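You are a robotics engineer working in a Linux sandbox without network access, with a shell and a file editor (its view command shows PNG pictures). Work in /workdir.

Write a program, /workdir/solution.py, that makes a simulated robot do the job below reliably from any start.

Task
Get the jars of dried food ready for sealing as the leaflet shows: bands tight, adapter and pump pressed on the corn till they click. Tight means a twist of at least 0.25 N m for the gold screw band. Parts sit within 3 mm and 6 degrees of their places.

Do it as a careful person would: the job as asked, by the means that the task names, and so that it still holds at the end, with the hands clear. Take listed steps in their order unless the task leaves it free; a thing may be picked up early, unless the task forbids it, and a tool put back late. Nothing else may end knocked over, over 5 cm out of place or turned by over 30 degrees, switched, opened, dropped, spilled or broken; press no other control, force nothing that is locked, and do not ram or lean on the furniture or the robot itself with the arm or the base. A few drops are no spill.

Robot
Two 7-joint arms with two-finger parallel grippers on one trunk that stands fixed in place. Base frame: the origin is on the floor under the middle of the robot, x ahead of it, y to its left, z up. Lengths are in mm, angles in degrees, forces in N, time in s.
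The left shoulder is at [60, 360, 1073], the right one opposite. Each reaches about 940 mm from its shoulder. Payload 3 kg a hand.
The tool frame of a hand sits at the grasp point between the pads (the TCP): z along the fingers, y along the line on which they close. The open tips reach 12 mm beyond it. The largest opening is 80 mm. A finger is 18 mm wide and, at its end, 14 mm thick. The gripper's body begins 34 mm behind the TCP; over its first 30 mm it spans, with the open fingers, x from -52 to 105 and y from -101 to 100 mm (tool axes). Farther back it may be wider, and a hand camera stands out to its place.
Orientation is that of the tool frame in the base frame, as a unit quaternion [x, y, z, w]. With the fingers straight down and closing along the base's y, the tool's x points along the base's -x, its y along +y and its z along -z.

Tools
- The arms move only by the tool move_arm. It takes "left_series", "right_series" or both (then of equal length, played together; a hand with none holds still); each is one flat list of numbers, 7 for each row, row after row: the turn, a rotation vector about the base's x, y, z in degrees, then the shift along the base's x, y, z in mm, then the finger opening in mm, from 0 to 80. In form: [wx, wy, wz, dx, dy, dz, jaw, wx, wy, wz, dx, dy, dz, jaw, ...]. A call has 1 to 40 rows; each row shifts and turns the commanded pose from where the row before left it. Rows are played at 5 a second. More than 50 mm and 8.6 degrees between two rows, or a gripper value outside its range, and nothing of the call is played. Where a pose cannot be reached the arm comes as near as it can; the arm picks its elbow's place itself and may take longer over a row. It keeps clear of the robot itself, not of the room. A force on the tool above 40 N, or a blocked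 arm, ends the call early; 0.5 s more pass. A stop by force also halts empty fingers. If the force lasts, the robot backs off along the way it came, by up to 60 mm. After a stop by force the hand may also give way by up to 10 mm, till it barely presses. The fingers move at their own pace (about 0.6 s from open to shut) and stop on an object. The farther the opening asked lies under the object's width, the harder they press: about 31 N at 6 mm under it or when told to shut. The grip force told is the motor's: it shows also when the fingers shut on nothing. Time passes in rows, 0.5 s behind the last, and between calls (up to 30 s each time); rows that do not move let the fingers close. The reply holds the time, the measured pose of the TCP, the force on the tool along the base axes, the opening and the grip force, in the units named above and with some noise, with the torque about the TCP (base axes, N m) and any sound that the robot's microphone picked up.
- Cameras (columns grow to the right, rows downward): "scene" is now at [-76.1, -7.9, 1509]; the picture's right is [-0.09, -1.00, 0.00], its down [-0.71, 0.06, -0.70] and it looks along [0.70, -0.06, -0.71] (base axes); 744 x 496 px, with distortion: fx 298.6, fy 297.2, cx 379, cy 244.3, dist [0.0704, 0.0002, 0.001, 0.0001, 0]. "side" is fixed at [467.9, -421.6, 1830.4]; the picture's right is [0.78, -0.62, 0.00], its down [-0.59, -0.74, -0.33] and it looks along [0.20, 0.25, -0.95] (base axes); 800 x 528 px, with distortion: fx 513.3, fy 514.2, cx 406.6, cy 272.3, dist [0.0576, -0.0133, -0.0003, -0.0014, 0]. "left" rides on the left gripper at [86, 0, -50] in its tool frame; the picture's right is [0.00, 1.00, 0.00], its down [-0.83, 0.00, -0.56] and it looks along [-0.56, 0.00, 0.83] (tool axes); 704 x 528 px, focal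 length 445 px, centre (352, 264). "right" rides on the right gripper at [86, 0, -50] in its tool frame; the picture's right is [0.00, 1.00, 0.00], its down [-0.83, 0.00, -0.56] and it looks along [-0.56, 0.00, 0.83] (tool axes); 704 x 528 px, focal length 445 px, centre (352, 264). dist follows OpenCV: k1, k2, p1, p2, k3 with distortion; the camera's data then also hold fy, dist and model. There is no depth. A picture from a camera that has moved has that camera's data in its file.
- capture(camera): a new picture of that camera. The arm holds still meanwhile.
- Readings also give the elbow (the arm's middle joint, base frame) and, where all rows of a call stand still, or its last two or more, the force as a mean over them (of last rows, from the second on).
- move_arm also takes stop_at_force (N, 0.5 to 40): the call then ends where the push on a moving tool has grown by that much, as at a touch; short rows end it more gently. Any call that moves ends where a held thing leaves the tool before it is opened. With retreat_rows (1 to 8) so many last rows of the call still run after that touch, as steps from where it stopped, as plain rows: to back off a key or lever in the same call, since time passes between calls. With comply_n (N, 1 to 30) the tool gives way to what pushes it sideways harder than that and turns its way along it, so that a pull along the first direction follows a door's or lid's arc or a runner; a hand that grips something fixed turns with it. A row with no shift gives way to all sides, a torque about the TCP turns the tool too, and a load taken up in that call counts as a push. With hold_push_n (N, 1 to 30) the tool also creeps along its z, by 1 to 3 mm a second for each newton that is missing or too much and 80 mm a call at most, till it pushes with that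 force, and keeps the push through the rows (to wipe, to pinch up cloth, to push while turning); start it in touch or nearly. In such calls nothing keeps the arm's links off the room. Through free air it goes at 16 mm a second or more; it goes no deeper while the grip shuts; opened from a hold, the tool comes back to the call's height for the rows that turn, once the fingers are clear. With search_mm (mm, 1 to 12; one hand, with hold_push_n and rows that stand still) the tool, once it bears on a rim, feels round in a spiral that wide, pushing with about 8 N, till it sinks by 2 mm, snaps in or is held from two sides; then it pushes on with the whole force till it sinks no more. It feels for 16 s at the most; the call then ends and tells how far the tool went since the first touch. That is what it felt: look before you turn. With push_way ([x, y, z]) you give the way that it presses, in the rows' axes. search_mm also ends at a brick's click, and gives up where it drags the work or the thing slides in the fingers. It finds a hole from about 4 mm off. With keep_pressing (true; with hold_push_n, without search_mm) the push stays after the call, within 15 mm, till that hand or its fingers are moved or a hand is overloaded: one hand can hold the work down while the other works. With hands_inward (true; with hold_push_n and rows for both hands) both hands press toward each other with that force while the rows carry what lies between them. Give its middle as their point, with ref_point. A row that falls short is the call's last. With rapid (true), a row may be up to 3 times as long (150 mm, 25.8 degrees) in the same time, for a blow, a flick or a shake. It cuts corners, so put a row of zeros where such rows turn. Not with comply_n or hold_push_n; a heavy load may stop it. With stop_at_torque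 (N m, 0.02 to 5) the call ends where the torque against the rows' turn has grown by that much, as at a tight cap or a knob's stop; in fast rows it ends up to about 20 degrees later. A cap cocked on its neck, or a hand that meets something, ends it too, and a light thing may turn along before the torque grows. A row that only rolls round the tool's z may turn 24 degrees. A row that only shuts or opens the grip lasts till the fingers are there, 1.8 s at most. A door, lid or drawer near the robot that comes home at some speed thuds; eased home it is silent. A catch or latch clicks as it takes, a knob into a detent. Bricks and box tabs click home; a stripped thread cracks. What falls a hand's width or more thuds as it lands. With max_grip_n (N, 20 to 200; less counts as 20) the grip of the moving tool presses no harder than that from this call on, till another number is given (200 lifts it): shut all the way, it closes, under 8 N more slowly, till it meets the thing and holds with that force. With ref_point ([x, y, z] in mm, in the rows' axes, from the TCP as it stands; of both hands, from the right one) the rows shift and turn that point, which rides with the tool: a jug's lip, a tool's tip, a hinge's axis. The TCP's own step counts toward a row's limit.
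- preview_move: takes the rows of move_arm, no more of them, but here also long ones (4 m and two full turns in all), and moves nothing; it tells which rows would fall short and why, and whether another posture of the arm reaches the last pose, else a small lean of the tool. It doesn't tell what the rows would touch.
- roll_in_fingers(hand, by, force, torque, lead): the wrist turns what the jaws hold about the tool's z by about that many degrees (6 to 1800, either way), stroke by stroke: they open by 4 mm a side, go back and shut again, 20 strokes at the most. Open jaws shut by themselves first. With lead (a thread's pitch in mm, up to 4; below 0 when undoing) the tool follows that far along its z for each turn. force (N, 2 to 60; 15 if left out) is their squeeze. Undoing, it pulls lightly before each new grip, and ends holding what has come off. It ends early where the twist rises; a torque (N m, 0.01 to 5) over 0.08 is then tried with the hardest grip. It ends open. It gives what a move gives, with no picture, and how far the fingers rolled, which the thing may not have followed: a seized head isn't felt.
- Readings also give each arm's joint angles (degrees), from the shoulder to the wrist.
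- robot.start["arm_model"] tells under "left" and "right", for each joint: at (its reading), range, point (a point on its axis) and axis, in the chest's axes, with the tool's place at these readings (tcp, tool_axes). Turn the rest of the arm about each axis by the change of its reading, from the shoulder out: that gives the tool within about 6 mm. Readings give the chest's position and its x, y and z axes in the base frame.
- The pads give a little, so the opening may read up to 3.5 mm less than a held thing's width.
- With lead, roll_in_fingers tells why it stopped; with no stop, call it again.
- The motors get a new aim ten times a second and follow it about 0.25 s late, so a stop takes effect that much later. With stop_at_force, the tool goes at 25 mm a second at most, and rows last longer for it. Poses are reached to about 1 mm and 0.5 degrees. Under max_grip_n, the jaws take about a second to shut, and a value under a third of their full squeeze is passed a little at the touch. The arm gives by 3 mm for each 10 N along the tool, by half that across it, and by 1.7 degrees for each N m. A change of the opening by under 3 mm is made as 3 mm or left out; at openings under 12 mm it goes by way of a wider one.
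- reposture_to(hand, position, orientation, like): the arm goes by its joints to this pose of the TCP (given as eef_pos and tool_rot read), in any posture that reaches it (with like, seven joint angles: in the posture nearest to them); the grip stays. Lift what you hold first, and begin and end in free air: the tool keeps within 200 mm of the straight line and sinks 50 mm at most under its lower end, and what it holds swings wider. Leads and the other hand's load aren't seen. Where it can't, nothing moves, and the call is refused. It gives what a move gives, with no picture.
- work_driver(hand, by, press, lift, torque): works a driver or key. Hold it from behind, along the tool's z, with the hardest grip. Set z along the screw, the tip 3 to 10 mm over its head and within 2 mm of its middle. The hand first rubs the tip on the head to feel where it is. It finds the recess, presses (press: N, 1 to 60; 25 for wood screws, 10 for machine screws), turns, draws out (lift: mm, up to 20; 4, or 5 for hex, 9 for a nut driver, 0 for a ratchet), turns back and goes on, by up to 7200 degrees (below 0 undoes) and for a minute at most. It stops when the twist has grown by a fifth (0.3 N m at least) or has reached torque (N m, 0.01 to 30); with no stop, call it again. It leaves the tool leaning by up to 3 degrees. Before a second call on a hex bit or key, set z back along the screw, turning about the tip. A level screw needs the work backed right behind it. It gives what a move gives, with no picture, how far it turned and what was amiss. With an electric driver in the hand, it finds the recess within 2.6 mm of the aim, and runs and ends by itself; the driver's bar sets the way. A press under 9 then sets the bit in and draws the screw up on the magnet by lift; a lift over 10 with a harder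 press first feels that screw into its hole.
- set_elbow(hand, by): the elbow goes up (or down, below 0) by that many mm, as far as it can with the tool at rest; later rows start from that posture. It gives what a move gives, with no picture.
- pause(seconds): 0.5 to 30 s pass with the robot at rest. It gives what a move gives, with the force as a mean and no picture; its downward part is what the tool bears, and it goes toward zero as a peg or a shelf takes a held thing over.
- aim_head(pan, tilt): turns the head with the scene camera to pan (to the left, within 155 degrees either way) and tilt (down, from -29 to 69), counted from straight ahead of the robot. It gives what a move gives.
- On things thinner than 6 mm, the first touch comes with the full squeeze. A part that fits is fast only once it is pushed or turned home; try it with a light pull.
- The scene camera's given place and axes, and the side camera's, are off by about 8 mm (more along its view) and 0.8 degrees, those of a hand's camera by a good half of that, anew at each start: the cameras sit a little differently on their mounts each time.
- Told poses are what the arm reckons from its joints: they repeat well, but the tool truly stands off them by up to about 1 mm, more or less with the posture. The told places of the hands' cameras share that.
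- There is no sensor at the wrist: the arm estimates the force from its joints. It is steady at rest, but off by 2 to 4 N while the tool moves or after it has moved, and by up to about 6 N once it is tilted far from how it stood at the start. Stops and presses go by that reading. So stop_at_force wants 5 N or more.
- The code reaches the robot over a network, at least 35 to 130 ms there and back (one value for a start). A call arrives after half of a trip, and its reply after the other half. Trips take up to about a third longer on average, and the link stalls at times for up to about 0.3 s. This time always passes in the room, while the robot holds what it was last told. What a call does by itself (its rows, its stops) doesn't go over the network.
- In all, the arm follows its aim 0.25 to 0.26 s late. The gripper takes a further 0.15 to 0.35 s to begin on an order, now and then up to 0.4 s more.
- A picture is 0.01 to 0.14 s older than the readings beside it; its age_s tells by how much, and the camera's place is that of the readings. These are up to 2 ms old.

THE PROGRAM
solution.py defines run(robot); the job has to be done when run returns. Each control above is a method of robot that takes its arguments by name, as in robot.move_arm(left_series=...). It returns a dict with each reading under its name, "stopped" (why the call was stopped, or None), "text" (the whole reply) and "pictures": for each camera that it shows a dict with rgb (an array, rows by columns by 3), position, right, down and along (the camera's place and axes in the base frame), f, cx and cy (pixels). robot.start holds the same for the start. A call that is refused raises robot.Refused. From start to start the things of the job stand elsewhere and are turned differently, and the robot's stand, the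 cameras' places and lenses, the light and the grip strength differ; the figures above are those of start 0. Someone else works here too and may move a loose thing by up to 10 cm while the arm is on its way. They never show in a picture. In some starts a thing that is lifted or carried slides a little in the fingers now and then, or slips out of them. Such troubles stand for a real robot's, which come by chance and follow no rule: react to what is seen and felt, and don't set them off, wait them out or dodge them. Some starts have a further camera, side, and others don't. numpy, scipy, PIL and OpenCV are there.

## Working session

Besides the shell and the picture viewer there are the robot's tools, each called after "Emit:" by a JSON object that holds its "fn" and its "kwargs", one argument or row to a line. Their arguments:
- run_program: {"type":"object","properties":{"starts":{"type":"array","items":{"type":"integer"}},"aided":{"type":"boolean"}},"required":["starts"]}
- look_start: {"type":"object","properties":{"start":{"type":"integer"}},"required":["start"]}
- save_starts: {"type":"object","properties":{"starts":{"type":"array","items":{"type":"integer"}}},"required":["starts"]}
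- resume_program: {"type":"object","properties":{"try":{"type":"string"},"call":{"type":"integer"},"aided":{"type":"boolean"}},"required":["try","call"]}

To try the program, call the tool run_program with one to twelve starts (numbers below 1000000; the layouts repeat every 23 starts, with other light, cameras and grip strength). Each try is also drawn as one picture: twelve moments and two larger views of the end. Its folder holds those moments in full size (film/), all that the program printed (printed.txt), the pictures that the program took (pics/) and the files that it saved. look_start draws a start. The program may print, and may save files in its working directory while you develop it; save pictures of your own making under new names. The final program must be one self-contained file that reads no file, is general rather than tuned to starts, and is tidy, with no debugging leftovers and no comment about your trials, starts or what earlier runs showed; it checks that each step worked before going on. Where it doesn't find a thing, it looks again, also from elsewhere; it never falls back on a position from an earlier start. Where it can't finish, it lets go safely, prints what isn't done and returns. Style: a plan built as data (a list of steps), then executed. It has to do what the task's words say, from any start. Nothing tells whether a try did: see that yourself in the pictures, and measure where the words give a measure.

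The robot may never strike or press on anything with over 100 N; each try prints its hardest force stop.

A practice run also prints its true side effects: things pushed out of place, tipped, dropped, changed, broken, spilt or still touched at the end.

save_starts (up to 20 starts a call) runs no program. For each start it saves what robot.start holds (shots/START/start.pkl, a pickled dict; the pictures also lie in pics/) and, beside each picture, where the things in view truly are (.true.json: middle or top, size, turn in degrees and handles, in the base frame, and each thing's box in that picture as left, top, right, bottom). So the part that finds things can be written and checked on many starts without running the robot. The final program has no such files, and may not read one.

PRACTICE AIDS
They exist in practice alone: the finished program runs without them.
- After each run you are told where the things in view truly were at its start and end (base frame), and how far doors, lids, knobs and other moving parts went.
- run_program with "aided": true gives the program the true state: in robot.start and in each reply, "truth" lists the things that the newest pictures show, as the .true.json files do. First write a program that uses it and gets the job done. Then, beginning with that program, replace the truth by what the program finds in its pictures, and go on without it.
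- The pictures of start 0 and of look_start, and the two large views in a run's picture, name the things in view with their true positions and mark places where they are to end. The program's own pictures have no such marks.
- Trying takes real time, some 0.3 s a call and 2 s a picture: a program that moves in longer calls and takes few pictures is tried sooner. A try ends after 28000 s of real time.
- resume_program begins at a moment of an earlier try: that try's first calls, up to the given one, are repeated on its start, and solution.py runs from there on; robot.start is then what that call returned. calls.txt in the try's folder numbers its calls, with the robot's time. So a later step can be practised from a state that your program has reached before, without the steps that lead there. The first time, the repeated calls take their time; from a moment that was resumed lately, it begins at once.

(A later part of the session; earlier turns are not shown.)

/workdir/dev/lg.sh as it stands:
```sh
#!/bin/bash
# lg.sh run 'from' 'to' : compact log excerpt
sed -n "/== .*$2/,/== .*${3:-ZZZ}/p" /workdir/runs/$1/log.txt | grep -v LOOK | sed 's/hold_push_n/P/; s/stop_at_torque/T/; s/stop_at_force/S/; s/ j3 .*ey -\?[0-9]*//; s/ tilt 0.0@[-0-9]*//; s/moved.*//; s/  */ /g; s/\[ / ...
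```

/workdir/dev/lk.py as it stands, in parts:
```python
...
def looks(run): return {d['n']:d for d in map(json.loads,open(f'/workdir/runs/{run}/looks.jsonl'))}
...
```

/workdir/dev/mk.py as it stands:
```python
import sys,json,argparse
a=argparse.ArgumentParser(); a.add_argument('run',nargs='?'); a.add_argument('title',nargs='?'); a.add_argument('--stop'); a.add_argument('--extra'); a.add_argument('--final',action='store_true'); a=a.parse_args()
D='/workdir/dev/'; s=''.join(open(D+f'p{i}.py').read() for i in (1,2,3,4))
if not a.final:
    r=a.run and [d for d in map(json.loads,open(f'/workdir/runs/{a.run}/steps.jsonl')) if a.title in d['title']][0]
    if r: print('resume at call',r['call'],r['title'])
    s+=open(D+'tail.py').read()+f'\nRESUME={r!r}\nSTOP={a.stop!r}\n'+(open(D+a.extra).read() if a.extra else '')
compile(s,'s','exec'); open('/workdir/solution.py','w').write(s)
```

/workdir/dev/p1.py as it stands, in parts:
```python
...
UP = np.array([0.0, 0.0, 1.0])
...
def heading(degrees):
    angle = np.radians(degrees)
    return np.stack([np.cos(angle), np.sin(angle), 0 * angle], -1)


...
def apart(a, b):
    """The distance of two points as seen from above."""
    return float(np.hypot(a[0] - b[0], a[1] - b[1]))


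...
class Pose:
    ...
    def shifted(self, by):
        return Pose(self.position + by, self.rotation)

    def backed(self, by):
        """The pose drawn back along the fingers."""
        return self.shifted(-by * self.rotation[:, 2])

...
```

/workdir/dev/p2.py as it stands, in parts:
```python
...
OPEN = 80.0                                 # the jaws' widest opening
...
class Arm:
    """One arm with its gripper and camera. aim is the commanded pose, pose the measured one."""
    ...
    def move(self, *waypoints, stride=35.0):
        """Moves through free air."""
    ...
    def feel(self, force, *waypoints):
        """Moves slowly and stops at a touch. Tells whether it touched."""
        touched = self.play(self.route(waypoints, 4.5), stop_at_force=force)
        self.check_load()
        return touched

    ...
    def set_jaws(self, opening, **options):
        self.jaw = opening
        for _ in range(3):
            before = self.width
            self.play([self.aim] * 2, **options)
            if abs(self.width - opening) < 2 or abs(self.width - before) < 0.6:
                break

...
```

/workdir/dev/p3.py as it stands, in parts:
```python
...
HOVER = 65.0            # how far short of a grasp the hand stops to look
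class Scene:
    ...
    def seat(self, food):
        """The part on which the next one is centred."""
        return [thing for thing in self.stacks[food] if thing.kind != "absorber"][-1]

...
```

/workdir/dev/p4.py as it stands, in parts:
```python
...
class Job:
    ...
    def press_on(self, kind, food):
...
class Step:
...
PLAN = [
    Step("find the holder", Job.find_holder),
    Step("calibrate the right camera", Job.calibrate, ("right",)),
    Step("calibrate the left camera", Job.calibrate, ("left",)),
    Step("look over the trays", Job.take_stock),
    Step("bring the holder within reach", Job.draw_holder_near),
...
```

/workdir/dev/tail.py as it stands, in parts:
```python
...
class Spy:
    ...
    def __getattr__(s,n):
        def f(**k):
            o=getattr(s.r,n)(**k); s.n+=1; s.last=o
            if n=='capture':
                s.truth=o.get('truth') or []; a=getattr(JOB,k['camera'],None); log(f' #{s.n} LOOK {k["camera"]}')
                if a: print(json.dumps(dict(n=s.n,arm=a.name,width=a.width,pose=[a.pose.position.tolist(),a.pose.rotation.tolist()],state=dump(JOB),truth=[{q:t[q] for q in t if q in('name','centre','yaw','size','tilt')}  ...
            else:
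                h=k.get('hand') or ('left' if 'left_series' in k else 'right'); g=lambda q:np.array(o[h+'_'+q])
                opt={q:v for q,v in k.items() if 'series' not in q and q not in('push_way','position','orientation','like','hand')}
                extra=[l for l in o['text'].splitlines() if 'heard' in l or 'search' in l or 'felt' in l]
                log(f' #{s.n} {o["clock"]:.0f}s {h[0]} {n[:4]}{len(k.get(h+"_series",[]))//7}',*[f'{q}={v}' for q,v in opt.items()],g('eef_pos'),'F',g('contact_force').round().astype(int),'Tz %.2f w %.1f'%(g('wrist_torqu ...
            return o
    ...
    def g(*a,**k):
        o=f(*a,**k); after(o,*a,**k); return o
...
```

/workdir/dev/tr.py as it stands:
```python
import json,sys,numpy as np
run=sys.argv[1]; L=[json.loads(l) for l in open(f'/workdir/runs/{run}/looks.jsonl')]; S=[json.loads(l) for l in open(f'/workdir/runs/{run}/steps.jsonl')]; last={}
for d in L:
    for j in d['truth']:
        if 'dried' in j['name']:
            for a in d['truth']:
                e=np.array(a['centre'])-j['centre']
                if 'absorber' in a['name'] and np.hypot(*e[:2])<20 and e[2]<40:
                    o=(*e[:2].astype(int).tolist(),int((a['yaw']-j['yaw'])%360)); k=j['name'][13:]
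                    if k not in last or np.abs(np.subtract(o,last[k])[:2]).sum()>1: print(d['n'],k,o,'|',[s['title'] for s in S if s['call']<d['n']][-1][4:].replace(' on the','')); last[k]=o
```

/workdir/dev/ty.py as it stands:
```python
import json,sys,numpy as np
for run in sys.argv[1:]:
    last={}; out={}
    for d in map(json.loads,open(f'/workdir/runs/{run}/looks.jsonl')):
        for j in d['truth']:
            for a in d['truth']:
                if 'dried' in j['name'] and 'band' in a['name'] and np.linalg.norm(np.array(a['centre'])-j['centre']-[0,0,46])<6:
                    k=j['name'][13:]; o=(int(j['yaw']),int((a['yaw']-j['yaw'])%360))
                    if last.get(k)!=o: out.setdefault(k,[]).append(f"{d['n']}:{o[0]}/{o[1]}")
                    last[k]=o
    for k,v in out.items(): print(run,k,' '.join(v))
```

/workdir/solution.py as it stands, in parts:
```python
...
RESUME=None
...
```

Emit:
{"fn": "run_program", "kwargs": {
  "starts": [5,7,22,1],
  "aided": true
}}

```text
start 5: the program ran to its end; ended at 839 s after 406 calls; force stops 0; side effects: none; picture: runs/029_start5/film.png
truly, at the start (base frame, mm): jar holder middle [742.0, 28.0, 758.0], turned -97.0 degrees; jar of dried corn middle [641.0, 235.0, 793.0], turned -90.0 degrees; oxygen absorber middle [557.0, 457.0, 748.0], turned 50.0 degrees; gold jar lid middle [612.0, -177.0, 758.0], turned -89.0 degrees; jar of dried peas middle [641.0, 335.0, 793.0], turned -90.0 degrees; oxygen absorber middle [658.0, 426.0, 752.0], turned 124.0 degrees; gold jar lid middle [613.0, -277.0, 758.0], turned -89.0 degrees; jar of dried carrots middle [745.0, 235.0, 793.0], turned -90.0 degrees; oxygen absorber middle [760.0, 425.0, 752.0], turned 8.0 degrees; gold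 jar lid middle [716.0, -176.0, 758.0], turned -89.0 degrees; jar of dried beets middle [745.0, 335.0, 793.0], turned -90.0 degrees; oxygen absorber middle [848.0, 407.0, 752.0], turned 83.0 degrees; gold jar lid middle [717.0, -276.0, 758.0], turned -89.0 degrees; gold screw band middle [596.0, -377.0, 753.0], turned -119.0 degrees; gold screw band middle [718.0, -376.0, 753.0], turned -89.0 degrees; gold screw band middle [822.0, -374.0, 753.0], turned -89.0 degrees
truly, at the end (base frame, mm): jar holder middle [649.0, 20.0, 758.0], turned -97.0 degrees; jar of dried corn middle [587.0, -30.0, 808.0], turned -130.0 degrees; oxygen absorber middle [718.0, 69.0, 835.0], turned -23.0 degrees; gold jar lid middle [701.0, -44.0, 857.0], turned -117.0 degrees; jar of dried peas middle [602.0, 84.0, 808.0], turned -134.0 degrees; oxygen absorber middle [586.0, -33.0, 835.0], turned 134.0 degrees; gold jar lid middle [587.0, -31.0, 857.0], turned -80.0 degrees; jar of dried carrots middle [716.0, 69.0, 808.0], turned -103.0 degrees; oxygen absorber middle [602.0, 84.0, 835.0], turned -4.0 degrees; gold jar lid middle [717.0, 69.0, 857.0], turned -142.0 degrees; jar of dried beets middle [701.0, -44.0, 808.0], turned -110.0 degrees; oxygen absorber middle [703.0, -44.0, 835.0], turned 74.0 degrees; gold jar lid middle [602.0, 84.0, 857.0], turned -122.0 degrees; gold screw band middle [701.0, -44.0, 852.0], turned -42.0 degrees; gold screw band middle [602.0, 84.0, 852.0], turned 41.0 degrees; gold screw band middle [716.0, 69.0, 852.0], turned -38.0 degrees
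stand the beets in the holder: the jaws shut to 0 mm instead of 65 mm

start 7: the program ran to its end; ended at 936 s after 419 calls; force stops 0; side effects: none; picture: runs/029_start7/film.png
truly, at the start (base frame, mm): jar holder middle [729.0, -15.0, 758.0], turned -84.0 degrees; jar of dried corn middle [656.0, 214.0, 793.0], turned 98.0 degrees; oxygen absorber middle [603.0, 429.0, 752.0], turned -6.0 degrees; gold jar lid middle [651.0, -216.0, 758.0], turned -90.0 degrees; jar of dried peas middle [646.0, 317.0, 793.0], turned 43.0 degrees; oxygen absorber middle [673.0, 406.0, 752.0], turned -102.0 degrees; gold jar lid middle [650.0, -316.0, 758.0], turned -90.0 degrees; jar of dried carrots middle [753.0, 201.0, 793.0], turned -88.0 degrees; oxygen absorber middle [770.0, 407.0, 752.0], turned -88.0 degrees; gold jar lid middle [755.0, -217.0, 758.0], turned -90.0 degrees; jar of dried beets middle [749.0, 301.0, 793.0], turned -88.0 degrees; oxygen absorber middle [882.0, 325.0, 752.0], turned -136.0 degrees; gold jar lid middle [754.0, -317.0, 758.0], turned -90.0 degrees; gold screw band middle [650.0, -416.0, 753.0], turned -90.0 degrees; gold screw band middle [754.0, -417.0, 753.0], turned -90.0 degrees; gold screw band middle [858.0, -418.0, 753.0], turned -90.0 degrees
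truly, at the end (base frame, mm): jar holder middle [679.0, -19.0, 758.0], turned -83.0 degrees; jar of dried corn middle [633.0, -83.0, 808.0], turned 21.0 degrees; oxygen absorber middle [731.0, 45.0, 835.0], turned -29.0 degrees; gold jar lid middle [745.0, -68.0, 857.0], turned -115.0 degrees; jar of dried peas middle [618.0, 32.0, 808.0], turned -78.0 degrees; oxygen absorber middle [633.0, -82.0, 835.0], turned -72.0 degrees; gold jar lid middle [634.0, -82.0, 857.0], turned -71.0 degrees; jar of dried carrots middle [732.0, 45.0, 808.0], turned -31.0 degrees; oxygen absorber middle [618.0, 32.0, 835.0], turned -133.0 degrees; gold jar lid middle [732.0, 45.0, 857.0], turned -154.0 degrees; jar of dried beets middle [745.0, -68.0, 808.0], turned -103.0 degrees; oxygen absorber middle [742.0, -61.0, 835.0], turned -67.0 degrees; gold jar lid middle [618.0, 32.0, 857.0], turned -176.0 degrees; gold screw band middle [732.0, 45.0, 852.0], turned -28.0 degrees; gold screw band middle [618.0, 32.0, 852.0], turned -103.0 degrees; gold screw band middle [745.0, -68.0, 852.0], turned -29.0 degrees
stand the peas in the holder: the jaws shut to 0 mm instead of 65 mm
stand the corn in the holder: the corn does not go down to its seat

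start 22: the program ran to its end; ended at 1127 s after 505 calls; force stops 0; side effects: none; picture: runs/029_start22/film.png
truly, at the start (base frame, mm): jar holder middle [821.0, -160.0, 758.0], turned -176.0 degrees; jar of dried corn middle [641.0, 35.0, 793.0], turned -90.0 degrees; oxygen absorber middle [645.0, 223.0, 752.0], turned 82.0 degrees; gold jar lid middle [621.0, -374.0, 758.0], turned -86.0 degrees; jar of dried peas middle [641.0, 135.0, 793.0], turned -90.0 degrees; oxygen absorber middle [700.0, 240.0, 752.0], turned -90.0 degrees; gold jar lid middle [628.0, -473.0, 758.0], turned -86.0 degrees; jar of dried carrots middle [745.0, 35.0, 793.0], turned -90.0 degrees; oxygen absorber middle [759.0, 253.0, 752.0], turned -10.0 degrees; gold jar lid middle [724.0, -366.0, 758.0], turned -86.0 degrees; jar of dried beets middle [745.0, 135.0, 793.0], turned -90.0 degrees; oxygen absorber middle [873.0, 252.0, 752.0], turned 110.0 degrees; gold jar lid middle [732.0, -465.0, 758.0], turned -86.0 degrees; gold screw band middle [636.0, -573.0, 753.0], turned -86.0 degrees; gold screw band middle [740.0, -565.0, 753.0], turned -86.0 degrees; gold screw band middle [860.0, -511.0, 753.0], turned -137.0 degrees
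truly, at the end (base frame, mm): jar holder middle [648.0, -149.0, 758.0], turned -176.0 degrees; jar of dried corn middle [585.0, -99.0, 808.0], turned -80.0 degrees; oxygen absorber middle [702.0, -101.0, 835.0], turned 24.0 degrees; gold jar lid middle [595.0, -214.0, 857.0], turned 51.0 degrees; jar of dried peas middle [701.0, -91.0, 808.0], turned -140.0 degrees; oxygen absorber middle [585.0, -99.0, 835.0], turned -100.0 degrees; gold jar lid middle [585.0, -99.0, 857.0], turned -75.0 degrees; jar of dried carrots middle [708.0, -205.0, 808.0], turned 6.0 degrees; oxygen absorber middle [713.0, -202.0, 835.0], turned -3.0 degrees; gold jar lid middle [708.0, -205.0, 857.0], turned -12.0 degrees; jar of dried beets middle [595.0, -214.0, 808.0], turned -13.0 degrees; oxygen absorber middle [590.0, -212.0, 835.0], turned -19.0 degrees; gold jar lid middle [701.0, -91.0, 857.0], turned -119.0 degrees; gold screw band middle [708.0, -205.0, 852.0], turned 142.0 degrees; gold screw band middle [701.0, -91.0, 852.0], turned -36.0 degrees; gold screw band middle [595.0, -214.0, 853.0], turned -171.0 degrees
stand the peas in the holder: the peas slipped out of the fingers
screw a band on the carrots: the band jammed before it was home
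screw a band on the beets: the band is no longer where it was
screw a band on the beets: the band jammed before it was home
screw a band on the beets: the band jammed before it was home
Not done: screw a band on the beets, and the 3 steps after it.

start 1: the program ran to its end; ended at 912 s after 429 calls; force stops 0; side effects: none; picture: runs/029_start1/film.png
truly, at the start (base frame, mm): jar holder middle [738.0, -176.0, 758.0], turned -87.0 degrees; jar of dried corn middle [591.0, 35.0, 793.0], turned -90.0 degrees; oxygen absorber middle [510.0, 96.0, 748.0], turned -87.0 degrees; gold jar lid middle [572.0, -377.0, 758.0], turned -89.0 degrees; jar of dried peas middle [591.0, 135.0, 793.0], turned -90.0 degrees; oxygen absorber middle [633.0, 250.0, 752.0], turned -117.0 degrees; gold jar lid middle [573.0, -477.0, 758.0], turned -89.0 degrees; jar of dried carrots middle [695.0, 35.0, 793.0], turned -90.0 degrees; oxygen absorber middle [749.0, 207.0, 752.0], turned -87.0 degrees; gold jar lid middle [676.0, -376.0, 758.0], turned -89.0 degrees; jar of dried beets middle [695.0, 135.0, 793.0], turned -90.0 degrees; oxygen absorber middle [830.0, 243.0, 752.0], turned -145.0 degrees; gold jar lid middle [677.0, -476.0, 758.0], turned -89.0 degrees; gold screw band middle [574.0, -577.0, 753.0], turned -89.0 degrees; gold screw band middle [678.0, -576.0, 753.0], turned -89.0 degrees; gold screw band middle [780.0, -527.0, 753.0], turned -7.0 degrees
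truly, at the end (base frame, mm): jar holder middle [609.0, -184.0, 758.0], turned -81.0 degrees; jar of dried corn middle [564.0, -249.0, 808.0], turned -176.0 degrees; oxygen absorber middle [660.0, -118.0, 835.0], turned 132.0 degrees; gold jar lid middle [678.0, -231.0, 857.0], turned -99.0 degrees; jar of dried peas middle [547.0, -136.0, 808.0], turned -145.0 degrees; oxygen absorber middle [563.0, -250.0, 835.0], turned -147.0 degrees; gold jar lid middle [564.0, -249.0, 857.0], turned -59.0 degrees; jar of dried carrots middle [661.0, -118.0, 808.0], turned 178.0 degrees; gold jar lid middle [661.0, -118.0, 857.0], turned -180.0 degrees; jar of dried beets middle [678.0, -231.0, 808.0], turned 88.0 degrees; oxygen absorber middle [679.0, -231.0, 835.0], turned 114.0 degrees; gold jar lid middle [547.0, -135.0, 857.0], turned -84.0 degrees; gold screw band middle [678.0, -231.0, 852.0], turned -32.0 degrees; gold screw band middle [661.0, -118.0, 852.0], turned -39.0 degrees; gold screw band middle [547.0, -136.0, 852.0], turned 92.0 degrees; teal jar adapter middle [564.0, -249.0, 866.0], turned -72.0 degrees
bring the holder within reach: the jaws shut to 0 mm instead of 42 mm
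stand the corn in the holder: the corn slipped out of the fingers
```

```bash
cd /workdir/dev; for r in 5 7 22 1; do echo "-- $r"; python tr.py 029_start$r | grep -v absorber; done; python ty.py 029_start22 029_start7; grep -h 'twist (' ../runs/029_start*/log.txt | awk '{printf "%s%s=%s ", $3,$5,$NF}' | sed 's/240,[-0-9.]*=/\n/g'; echo; bash lg.sh 029_start7 'band on the beets' 'press the adapter' | grep -v max_grip
```

```text
-- 5
332 carrots (2, 0, 80) | w a band beets
344 beets (0, 1, 184) | w a band beets
366 beets (2, 0, 184) | s the adapter corn
382 corn (-1, -2, 264) | s the pump into the adapter
-- 7
305 peas (-1, -1, 305) | w a band peas
318 peas (0, 0, 305) | w a band carrots
330 carrots (-2, -1, 2) | w a band carrots
352 carrots (-1, 1, 2) | w a band beets
364 beets (-6, 6, 35) | w a band beets
386 beets (-3, 7, 36) | s the adapter corn
-- 22
285 peas (5, -9, 164) | w a band peas
294 peas (4, -10, 164) | w a band peas
307 peas (1, -11, 164) | w a band carrots
318 carrots (-1, -7, 350) | w a band carrots
339 carrots (-4, -5, 351) | w a band carrots
349 carrots (-3, -6, 350) | w a band carrots
379 carrots (0, 6, 351) | w a band carrots
392 carrots (5, 4, 351) | w a band beets
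424 beets (3, 0, 354) | w a band beets
455 beets (4, -1, 354) | w a band beets
485 beets (-4, -2, 354) | w a band beets
497 beets (-4, 2, 353) | w a band beets
-- 1
383 beets (0, 0, 26) | w a band beets
413 corn (-2, -1, 29) | s the pump into the adapter
413 peas (0, -1, 310) | s the pump into the adapter
029_start22 peas 285:-114/18 294:-119/143 307:-140/104
029_start22 carrots 318:-131/51 327:-132/172 339:-158/136 349:-152/232 379:62/137 392:6/136
029_start22 beets 424:-163/35 433:-163/155 445:171/119 455:-175/207 485:31/120 497:-26/119
029_start7 peas 287:7/250 296:6/11 305:-18/335 318:-78/335
029_start7 carrots 330:6/268 339:4/30 352:-31/3
029_start7 beets 364:-78/350 373:-80/112 386:-103/74

-0.02 60,8)=0.56 
0.01 60,8)=0.55 
0.13 60,8)=0.55 
-0.07 60,8)=0.43 
-0.04 60,8)=0.53 -100,8)=0.04 
0.02 60,8)=0.72 
0.00 60,8)=0.54 -100,8)=-0.18 
0.10 60,8)=0.77 -100,8)=-0.06 
0.12 60,8)=0.69 
0.04 60,8)=0.63 
0.10 60,8)=0.45 
0.01 60,8)=0.35 60,10)=0.68 
0.01 60,8)=0.63 
-0.05 60,8)=0.84 
== screw a band on the beets (call 350)
 grasp 59 ('right', ([857.9, -413.4, 752.9]), 'lean 10 roll 9')
 #351 770s r move17 [850.3 -423.1 824.6] F [-1 0 1] Tz -0.26 w 79.9 
 sight band [858.6 -415.9 752.9] e0.77 c1.00 err [0.6 2.1 -0.1] 
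 #353 773s r move15 S=8 [858.3 -416. 761.7] F [-1 0 0] Tz -0.12 w 79.9 
 #356 780s r move16 [757.6 -52.1 935.3] F [-1 0 -1] Tz -0.06 w 71.8 
 load [0.5 -0. 8.5] pitch -9.8 band [758.2 -51.4 926.3] tilt 0.3@-59 e0.67 c0.41 err [0.2 2.6 0.3]
 sight lid [746.7 -66.6 857.2] e0.89 c1.00 err [0.7 1.4 0.2] 
 #358 782s r move4 [746.2 -67. 882.8] F [-1 -1 0] Tz -0.26 w 71.8 
 #359 783s r move5 S=7 [746.9 -67. 876.1] F [0 0 1] Tz -0.29 w 71.8 row 4 (right): TOUCH as was asked; the command
 #360 803s r move8 P=10 search_mm=3 [745.7 -66. 862. ] F [-1 0 9] Tz -0.14 w 72.1 
 #361 804s r move2 [744.3 -66. 862.4] F [1 0 1] Tz -0.12 w 72.1 
 #362 805s r move2 [744.3 -65.8 861.7] F [0 0 1] Tz -0.07 w 79.9 
 #363 807s r move4 [733.9 -69.5 925.9] F [-2 0 -1] Tz -0.19 w 79.9 
 sight band [746.1 -66.3 856.3] e0.89 c0.11 err [1.1 1.7 0.3] 
 #365 811s r move19 [747.3 -65.5 925.9] F [0 0 0] Tz -0.07 w 79.9 
 #366 815s r move15 S=8 [746.8 -65.9 861.7] F [0 0 0] Tz -0.09 w 79.9 
 #369 825s r move32 P=8 T=0.75 [745.5 -65. 856.5] F [-4 0 6] Tz -0.18 w 71.6 
 #370 826s r move2 [746.2 -66. 856.6] F [-1 2 0] Tz -0.21 w 71.6 
 #371 828s r move2 [746.3 -66.4 856.5] F [0 1 0] Tz -0.19 w 79.9 
 #372 829s r move4 [746.2 -66.8 921.4] F [0 0 0] Tz -0.22 w 79.9 
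 twist ('beets', 240, 8) -0.05
 sight band [747.6 -67.2 851.5] e0.89 c0.11 err [0.6 0.8 -0.5] 
 #374 834s r move19 [746.6 -66.6 922.3] F [-1 0 2] Tz -0.16 w 79.9 
 #375 838s r move15 S=8 [746.5 -66. 855.5] F [-1 0 0] Tz -0.17 w 79.9 
 #378 848s r move32 P=24 T=0.75 [745.3 -66.4 854.3] F [9 -8 24] Tz 0.68 w 72.1 
 #379 849s r move5 [746.3 -66.3 854.2] F [-3 -4 10] Tz -0.11 w 72.1 
 #380 851s r move2 [746.1 -66.5 854. ] F [-1 0 -1] Tz -0.15 w 79.9 
 #381 852s r move4 [744.8 -66.6 912.9] F [-2 1 0] Tz -0.28 w 79.9 
 twist ('beets', 60, 24, 8) 0.84
 #382 854s r move2 [744.8 -66.3 913.1] F [0 0 1] Tz -0.20 w 55.9 
 #383 857s r move10 S=5 [746. -64.9 873.2] F [-1 0 0] Tz -0.21 w 55.9 row 10 (right): TOUCH as was asked; the comman
 #384 858s r move2 [747.1 -67.9 937.1] F [-2 0 -1] Tz -0.22 w 55.9 
== press the adapter on the corn (call 384)
```

```bash
cd /workdir/dev; grep -h -A1 'stop_at_force=7' ../runs/02[49]_start*/log.txt | grep -c 'search_mm=3'; grep -h -c '== screw' ../runs/02[49]_start*/log.txt | paste -sd+ | bc; grep -h 'stop_at_force=5.*w 5[56]' ../runs/02[49]_start*/log.txt | sed 's/.*=5 \[ *//; s/\].*//' | awk '{printf "%s ",$3}'; cat > x3.py <<'E'
ATTEMPTS=1
def exp(job):
    arm=job.right; sc=job.scene; arm.jaw=0; c=arm.aim; F='beets'
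    def st(t=''):
        for cam in ('scene','right','left'):
            SPY.capture(camera=cam); g=lambda k:min((np.array(q['centre']) for q in SPY.truth if k in q['name']),key=lambda q:apart(q,c.position),default=np.zeros(3))
            if apart(g('absorber'),c.position)<20: break
        print(t,arm.pose.position,'abs',(g('absorber')-g(F))[:2].astype(int),'lid',(g('lid')-g(F))[:2].astype(int),'band',(g('band')-g(F)).astype(int))
    st()
    for a in range(0,360,60):
        p=c.shifted(1.3*heading(a)); arm.move(arm.aim.shifted(2*UP),p.shifted(2*UP),stride=3); arm.feel(5,p.shifted(-17*UP)); st(a)
        if arm.pose.position[2]<c.position[2]-7: break
    arm.set_jaws(OPEN); st('open'); arm.move(arm.aim.backed(HOVER)); st('up')
PLAN[:]=[Step(RESUME['title'],exp)]
E
python mk.py 029_start7 'band on the beets' --extra x3.py
```

```text
9
872.3 872.4 872.3 881.5 872.4 872.3 872.1 872.9 895.6 872.9 916.8 894.8 872.2 872.2 872. 873.3 873.1 873.2 resume at call 350 screw a band on the beetsbash: bc: command not found
```

Emit:
{"fn": "resume_program", "kwargs": {
  "try": "029_start7",
  "call": 359,
  "aided": true
}}

```text
start 7: the program ran to its end; ended at 784 s after 1 calls; force stops 0; side effects: sealing band2 is still touched; picture: runs/030_start7/film.png
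truly, at the start (base frame, mm): jar holder middle [729.0, -15.0, 758.0], turned -84.0 degrees; jar of dried corn middle [656.0, 214.0, 793.0], turned 98.0 degrees; oxygen absorber middle [603.0, 429.0, 752.0], turned -6.0 degrees; gold jar lid middle [651.0, -216.0, 758.0], turned -90.0 degrees; jar of dried peas middle [646.0, 317.0, 793.0], turned 43.0 degrees; oxygen absorber middle [673.0, 406.0, 752.0], turned -102.0 degrees; gold jar lid middle [650.0, -316.0, 758.0], turned -90.0 degrees; jar of dried carrots middle [753.0, 201.0, 793.0], turned -88.0 degrees; oxygen absorber middle [770.0, 407.0, 752.0], turned -88.0 degrees; gold jar lid middle [755.0, -217.0, 758.0], turned -90.0 degrees; jar of dried beets middle [749.0, 301.0, 793.0], turned -88.0 degrees; oxygen absorber middle [882.0, 325.0, 752.0], turned -136.0 degrees; gold jar lid middle [754.0, -317.0, 758.0], turned -90.0 degrees; gold screw band middle [650.0, -416.0, 753.0], turned -90.0 degrees; gold screw band middle [754.0, -417.0, 753.0], turned -90.0 degrees; gold screw band middle [858.0, -418.0, 753.0], turned -90.0 degrees
truly, at the end (base frame, mm): jar holder middle [679.0, -19.0, 758.0], turned -83.0 degrees; jar of dried corn middle [633.0, -83.0, 808.0], turned 21.0 degrees; oxygen absorber middle [731.0, 45.0, 835.0], turned -29.0 degrees; gold jar lid middle [746.0, -68.0, 857.0], turned -91.0 degrees; jar of dried peas middle [618.0, 32.0, 808.0], turned -78.0 degrees; oxygen absorber middle [633.0, -82.0, 835.0], turned -73.0 degrees; gold jar lid middle [633.0, -83.0, 857.0], turned -70.0 degrees; jar of dried carrots middle [732.0, 44.0, 808.0], turned -31.0 degrees; oxygen absorber middle [618.0, 32.0, 835.0], turned -133.0 degrees; gold jar lid middle [732.0, 45.0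, 857.0], turned -154.0 degrees; jar of dried beets middle [746.0, -68.0, 808.0], turned -78.0 degrees; oxygen absorber middle [745.0, -69.0, 835.0], turned -46.0 degrees; gold jar lid middle [618.0, 32.0, 857.0], turned -176.0 degrees; gold screw band middle [732.0, 44.0, 852.0], turned -28.0 degrees; gold screw band middle [618.0, 32.0, 852.0], turned -103.0 degrees; gold screw band middle [746.0, -68.0, 867.0], turned -91.0 degrees
mpt(job,step,refused)
            ~~~~~~~~^^^^^^^^^^^^^^^^^^
  File "solution.py", line 1558, in attempt
    step.action(job, *step.arguments)
    ~~~~~~~~~~~^^^^^^^^^^^^^^^^^^^^^^
  File "solution.py", line 1661, in exp
    st()
    ~~^^
  File "solution.py", line 1658, in st
    SPY.capture(camera=cam); g=lambda k:min((np.array(q['centre']) for q in SPY.truth if k in q['name']),key=lambda q:apart(q,c.position),default=np.zeros(3))
    ~~~~~~~~~~~^^^^^^^^^^^^
  File "solution.py", line 1590, in f
    if a: print(json.dumps(dict(n=s.n,arm=a.name,width=a.width,pose=[a.pose.position.tolist(),a.pose.rotation.tolist()],state=dump(JOB),truth=[{q:t[q] for q in t if q in('name','centre','yaw','size','tilt')} for t in s.truth]),default=lambda x:np.asarray(x).tolist()),file=s.looks,flush=True)
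                                          ^^^^^^
AttributeError: 'Scene' object has no attribute 'name'

Not done: screw a band on the beets, and the 0 steps after it.
```

```bash
cd /workdir/dev; sed -i "s/a=getattr(JOB,k\['camera'\],None)/a={b.name:b for b in JOB.arms}.get(k['camera'])/" tail.py; python mk.py 029_start7 'band on the beets' --extra x3.py
```

```text
resume at call 350 screw a band on the beets
```

Emit:
{"fn": "resume_program", "kwargs": {
  "try": "029_start7",
  "call": 359,
  "aided": true
}}

```text
start 7: the program ran to its end; ended at 796 s after 26 calls; force stops 0; side effects: none; picture: runs/031_start7/film.png
truly, at the start (base frame, mm): jar holder middle [729.0, -15.0, 758.0], turned -84.0 degrees; jar of dried corn middle [656.0, 214.0, 793.0], turned 98.0 degrees; oxygen absorber middle [603.0, 429.0, 752.0], turned -6.0 degrees; gold jar lid middle [651.0, -216.0, 758.0], turned -90.0 degrees; jar of dried peas middle [646.0, 317.0, 793.0], turned 43.0 degrees; oxygen absorber middle [673.0, 406.0, 752.0], turned -102.0 degrees; gold jar lid middle [650.0, -316.0, 758.0], turned -90.0 degrees; jar of dried carrots middle [753.0, 201.0, 793.0], turned -88.0 degrees; oxygen absorber middle [770.0, 407.0, 752.0], turned -88.0 degrees; gold jar lid middle [755.0, -217.0, 758.0], turned -90.0 degrees; jar of dried beets middle [749.0, 301.0, 793.0], turned -88.0 degrees; oxygen absorber middle [882.0, 325.0, 752.0], turned -136.0 degrees; gold jar lid middle [754.0, -317.0, 758.0], turned -90.0 degrees; gold screw band middle [650.0, -416.0, 753.0], turned -90.0 degrees; gold screw band middle [754.0, -417.0, 753.0], turned -90.0 degrees; gold screw band middle [858.0, -418.0, 753.0], turned -90.0 degrees
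truly, at the end (base frame, mm): jar holder middle [679.0, -19.0, 758.0], turned -83.0 degrees; jar of dried corn middle [633.0, -83.0, 808.0], turned 21.0 degrees; gold jar lid middle [746.0, -67.0, 857.0], turned -91.0 degrees; jar of dried peas middle [618.0, 32.0, 808.0], turned -78.0 degrees; gold jar lid middle [633.0, -83.0, 857.0], turned -70.0 degrees; jar of dried carrots middle [732.0, 44.0, 808.0], turned -31.0 degrees; gold jar lid middle [732.0, 45.0, 857.0], turned -154.0 degrees; jar of dried beets middle [746.0, -68.0, 808.0], turned -78.0 degrees; gold jar lid middle [618.0, 32.0, 857.0], turned -176.0 degrees; gold screw band middle [732.0, 44.0, 852.0], turned -28.0 degrees; gold screw band middle [618.0, 32.0, 852.0], turned -103.0 degrees; gold screw band middle [746.0, -68.0, 856.0], turned -90.0 degrees; teal jar adapter middle [858.0, -288.0, 769.0], turned -178.0 degrees; cordless vacuum pump middle [855.0, 255.0, 798.0], turned -88.0 degrees; jar lid tray middle [754.0, -317.0, 748.0], turned -90.0 degrees; filled jar tray middle [749.0, 301.0, 745.0], turned -88.0 degrees
 [746.7 -66.9 876.1] abs [-746   68] lid [0 0] band [ 0  0 59]
0 [748. -67. 876.] abs [-746   68] lid [0 0] band [ 2  0 59]
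60 [747.  -65.6 872.5] abs [-746   68] lid [0 0] band [ 1  1 56]
120 [746.5 -65.8 867. ] abs [-746   68] lid [0 1] band [ 0  1 50]
open [746.5 -65.8 867.2] abs [-746   68] lid [0 1] band [ 0  0 48]
up [738.8 -74.8 931. ] abs [-746   68] lid [0 1] band [ 0  0 48]
```

```bash
cd /workdir/dev; python - <<'E'
import json
for run in ('029_start7','031_start7','026_start1','028_start1'):
    print(run,' '.join(f"{d['n']}:{sum('absorber' in q['name'] for q in d['truth'])}/{len(d['truth'])}" for d in list(map(json.loads,open(f'/workdir/runs/{run}/looks.jsonl')))[-22:]))
E
ls ../runs/031_start7/pics | tail -3
```

```text
029_start7 262:4/16 264:4/16 269:4/16 274:4/16 275:4/16 277:4/16 282:4/16 287:4/16 296:4/16 305:4/16 318:4/16 323:4/16 330:4/16 339:4/16 352:4/16 357:4/16 364:4/16 373:4/16 386:4/16 391:4/16 402:4/16 407:4/16
031_start7 352:0/16 353:0/16 357:0/16 358:0/16 362:0/16 363:0/16 367:0/16 368:0/16 371:0/16 372:0/16 375:0/16 376:0/16
026_start1 224:4/16 230:4/16 239:4/16 248:4/16 257:4/16 266:4/16 275:4/16 284:4/16
028_start1 224:0/16 235:0/16 246:0/16 257:0/16 268:0/16 279:0/16 290:0/16 301:0/16 312:0/16 323:0/16 334:0/16 345:0/16 356:0/16 367:0/16 378:0/16 389:0/16
430_right.png
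431_left.json
431_left.png
```

```bash
cd /workdir/dev; for r in 5 1 7; do bash lg.sh 029_start$r 'press the adapter' 'take the hands' | grep 'S=7\|P=\|load\|sight lid' | cut -c1-112; echo; done; cat > x3.py <<'E'
ATTEMPTS=1
def trace(F):
    p=Arm.play
    def play(a,poses,**o):
        s=p(a,poses,**o)
        if apart(a.pose.position,JOB.scene.seat(F).foot)<12:
            SPY.capture(camera='scene'); j=[q for q in SPY.truth if F in q['name']][0]; g=lambda k:min((np.array(q['centre']) for q in SPY.truth if k in q['name']),key=lambda q:apart(q,j['centre']),default=np.zeros(3))
            print(*[f'{k[:9]}{v}' for k,v in o.items() if k!='push_way'],a.pose.position,'jar',g(F).astype(int),j['tilt'],'abs',g('absorber').astype(int),a.heard[-4:])
        return s
    Arm.play=play
def exp(job):
    trace('corn'); job.press_on('adapter','corn')
PLAN[:]=[Step(RESUME['title'],exp)]
E
python mk.py 029_start5 'press the adapter' --extra x3.py
```

```text
 load [-1.3 -0.1 4.7] pitch 0.5 adapter [593.7 4.6 948.4] tilt 0.9@-121 e0.93 c0.94 
 sight lid [587.4 -30.8 857.2] e1.02 c0.85 err [0.4 0.2 0.2] 
 #373 766s r move6 S=7 [587. -31.9 898.3] F [1 1 -2] Tz 0.01 w 33.4 row 6 (right): TOUCH as was asked; the comma
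 #374 768s r move8 P=16 [587.3 -32.2 894. ] F [0 -2 15] Tz -0.03 w 33.4 
 #376 772s r move8 P=23 [587.6 -31.6 888.4] F [1 -2 20] Tz 0.04 w 33.4 heard: snap
 load [0.9 0.1 1.4] pitch -53.6 pump [587.1 -28.9 952.4] tilt 1.4@98 e1.11 c0.58 
 #398 824s l move4 S=7 [588. -29. 963.] F [0 -1 1] Tz 0.29 w 39.0 row 4 (left): TOUCH as was asked; the commande
 #399 826s l move8 P=16 [587.1 -27.9 962.1] F [0 -3 15] Tz 0.27 w 39.0 
 #401 829s l move8 P=23 [586.6 -27.4 961.2] F [3 -3 19] Tz 0.15 w 39.0 heard: snap

 load [-0.7 -0. 6.3] pitch 0.3 adapter [582.9 -216.6 947.3] tilt 0.4@-126 e0.82 c0.92 
 sight lid [564.6 -248.6 857.2] e0.98 c0.90 err [0.6 0.4 0.2] 
 #403 856s r move6 S=7 [564.3 -249.7 899.1] F [0 0 -6] Tz 0.10 w 33.0 row 6 (right): TOUCH as was asked; the com
 #404 858s r move8 P=16 [564.4 -248.8 894.7] F [-1 -2 16] Tz 0.11 w 33.0 
 #406 861s r move8 P=23 [564. -249.3 889.2] F [-1 -2 22] Tz 0.20 w 33.0 heard: snap
 load [2.9 -0.1 7.4] pitch -33.7 pump [563.2 -246.5 950.5] tilt 1.5@78 e0.60 c0.82 
 #421 897s l move4 S=7 [563.5 -248.3 969.9] F [1 3 3] Tz 0.13 w 39.6 
 #422 899s l move8 P=16 [563.4 -247.2 969.4] F [1 3 14] Tz 0.12 w 39.6 
 #424 902s l move8 P=23 [563.4 -246.2 968.6] F [1 2 21] Tz 0.12 w 39.6 heard: snap

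 load [-1.5 -0.2 5.5] pitch -9.7 adapter [645.8 -47. 947.7] tilt 0.3@-102 e0.86 c0.59 
 sight lid [634.2 -80.4 857.2] e0.98 c0.94 err [1.2 1.6 0.2] 
 #393 876s r move6 S=7 [633.1 -82.2 895. ] F [-1 0 -2] Tz -0.26 w 33.2 row 6 (right): TOUCH as was asked; the co
 #394 878s r move8 P=16 [632.9 -82.3 893.3] F [-4 1 16] Tz -0.23 w 33.2 
 #396 882s r move8 P=23 [632.7 -83.1 888.7] F [-1 2 21] Tz 0.02 w 32.9 heard: snap
 load [0. -0. 3.] pitch -25.0 pump [633.4 -80.7 952.8] tilt 0.3@8 e1.22 c0.93 
 #409 909s l move4 S=7 [633.5 -81.4 978.9] F [-4 -1 2] Tz 0.26 w 39.4 row 3 (left): TOUCH as was asked; the comm
 #410 917s l move8 P=12 search_mm=4 [631.1 -78.6 969.2] F [-4 -1 3] Tz 0.15 w 39.4 row 8 (left): it sank and bea
 #411 919s l move8 P=16 [630.8 -77.4 968.9] F [-4 -1 14] Tz 0.24 w 39.4 
 #413 922s l move8 P=23 [630.7 -77.2 968.3] F [-5 -1 23] Tz 0.23 w 39.4 
 #415 926s l move8 P=30 [630.5 -76.9 967.6] F [-2 -3 29] Tz 0.21 w 39.4 heard: snap

resume at call 364 press the adapter on the corn
```

Emit:
{"fn": "resume_program", "kwargs": {
  "try": "029_start5",
  "call": 364,
  "aided": true
}}

```text
start 5: the program ran to its end; ended at 777 s after 23 calls; force stops 0; side effects: none; picture: runs/032_start5/film.png
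truly, at the start (base frame, mm): jar holder middle [742.0, 28.0, 758.0], turned -97.0 degrees; jar of dried corn middle [641.0, 235.0, 793.0], turned -90.0 degrees; oxygen absorber middle [557.0, 457.0, 748.0], turned 50.0 degrees; gold jar lid middle [612.0, -177.0, 758.0], turned -89.0 degrees; jar of dried peas middle [641.0, 335.0, 793.0], turned -90.0 degrees; oxygen absorber middle [658.0, 426.0, 752.0], turned 124.0 degrees; gold jar lid middle [613.0, -277.0, 758.0], turned -89.0 degrees; jar of dried carrots middle [745.0, 235.0, 793.0], turned -90.0 degrees; oxygen absorber middle [760.0, 425.0, 752.0], turned 8.0 degrees; gold jar lid middle [716.0, -176.0, 758.0], turned -89.0 degrees; jar of dried beets middle [745.0, 335.0, 793.0], turned -90.0 degrees; oxygen absorber middle [848.0, 407.0, 752.0], turned 83.0 degrees; gold jar lid middle [717.0, -276.0, 758.0], turned -89.0 degrees; gold screw band middle [596.0, -377.0, 753.0], turned -119.0 degrees; gold screw band middle [718.0, -376.0, 753.0], turned -89.0 degrees; gold screw band middle [822.0, -374.0, 753.0], turned -89.0 degrees
truly, at the end (base frame, mm): jar holder middle [649.0, 20.0, 758.0], turned -97.0 degrees; jar of dried corn middle [588.0, -31.0, 808.0], turned -130.0 degrees; oxygen absorber middle [718.0, 69.0, 835.0], turned -23.0 degrees; gold jar lid middle [701.0, -44.0, 857.0], turned -117.0 degrees; jar of dried peas middle [602.0, 84.0, 808.0], turned -134.0 degrees; oxygen absorber middle [587.0, -32.0, 835.0], turned 134.0 degrees; gold jar lid middle [587.0, -32.0, 857.0], turned -80.0 degrees; jar of dried carrots middle [716.0, 69.0, 808.0], turned -103.0 degrees; oxygen absorber middle [602.0, 84.0, 835.0], turned -4.0 degrees; gold jar lid middle [717.0, 69.0,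 857.0], turned -142.0 degrees; jar of dried beets middle [701.0, -44.0, 808.0], turned -110.0 degrees; oxygen absorber middle [703.0, -44.0, 835.0], turned 74.0 degrees; gold jar lid middle [602.0, 84.0, 857.0], turned -122.0 degrees; gold screw band middle [701.0, -44.0, 852.0], turned -42.0 degrees; gold screw band middle [602.0, 84.0, 852.0], turned 41.0 degrees; gold screw band middle [716.0, 69.0, 852.0], turned -38.0 degrees
[587.7 -31.1 914.2] jar [588 -31 808] 0 abs [587 -31 835] 
stop_at_f7 [587.6 -31.7 894.9] jar [588 -31 808] 0 abs [587 -32 835] 
hold_push16 [587.5 -31.7 893.7] jar [588 -31 808] 0 abs [587 -32 835] 
[587.6 -31.6 893.8] jar [588 -31 808] 0 abs [587 -32 835] 
hold_push23 [587.4 -31.5 888.5] jar [588 -31 808] 0 abs [587 -32 835] snap
[587.3 -31.4 888.6] jar [588 -31 808] 0 abs [587 -32 835] snap
[586.8 -31.5 887.9] jar [588 -31 808] 0 abs [587 -32 835] snap
[587.2 -31.4 952.6] jar [588 -31 808] 0 abs [587 -32 835] snap
```

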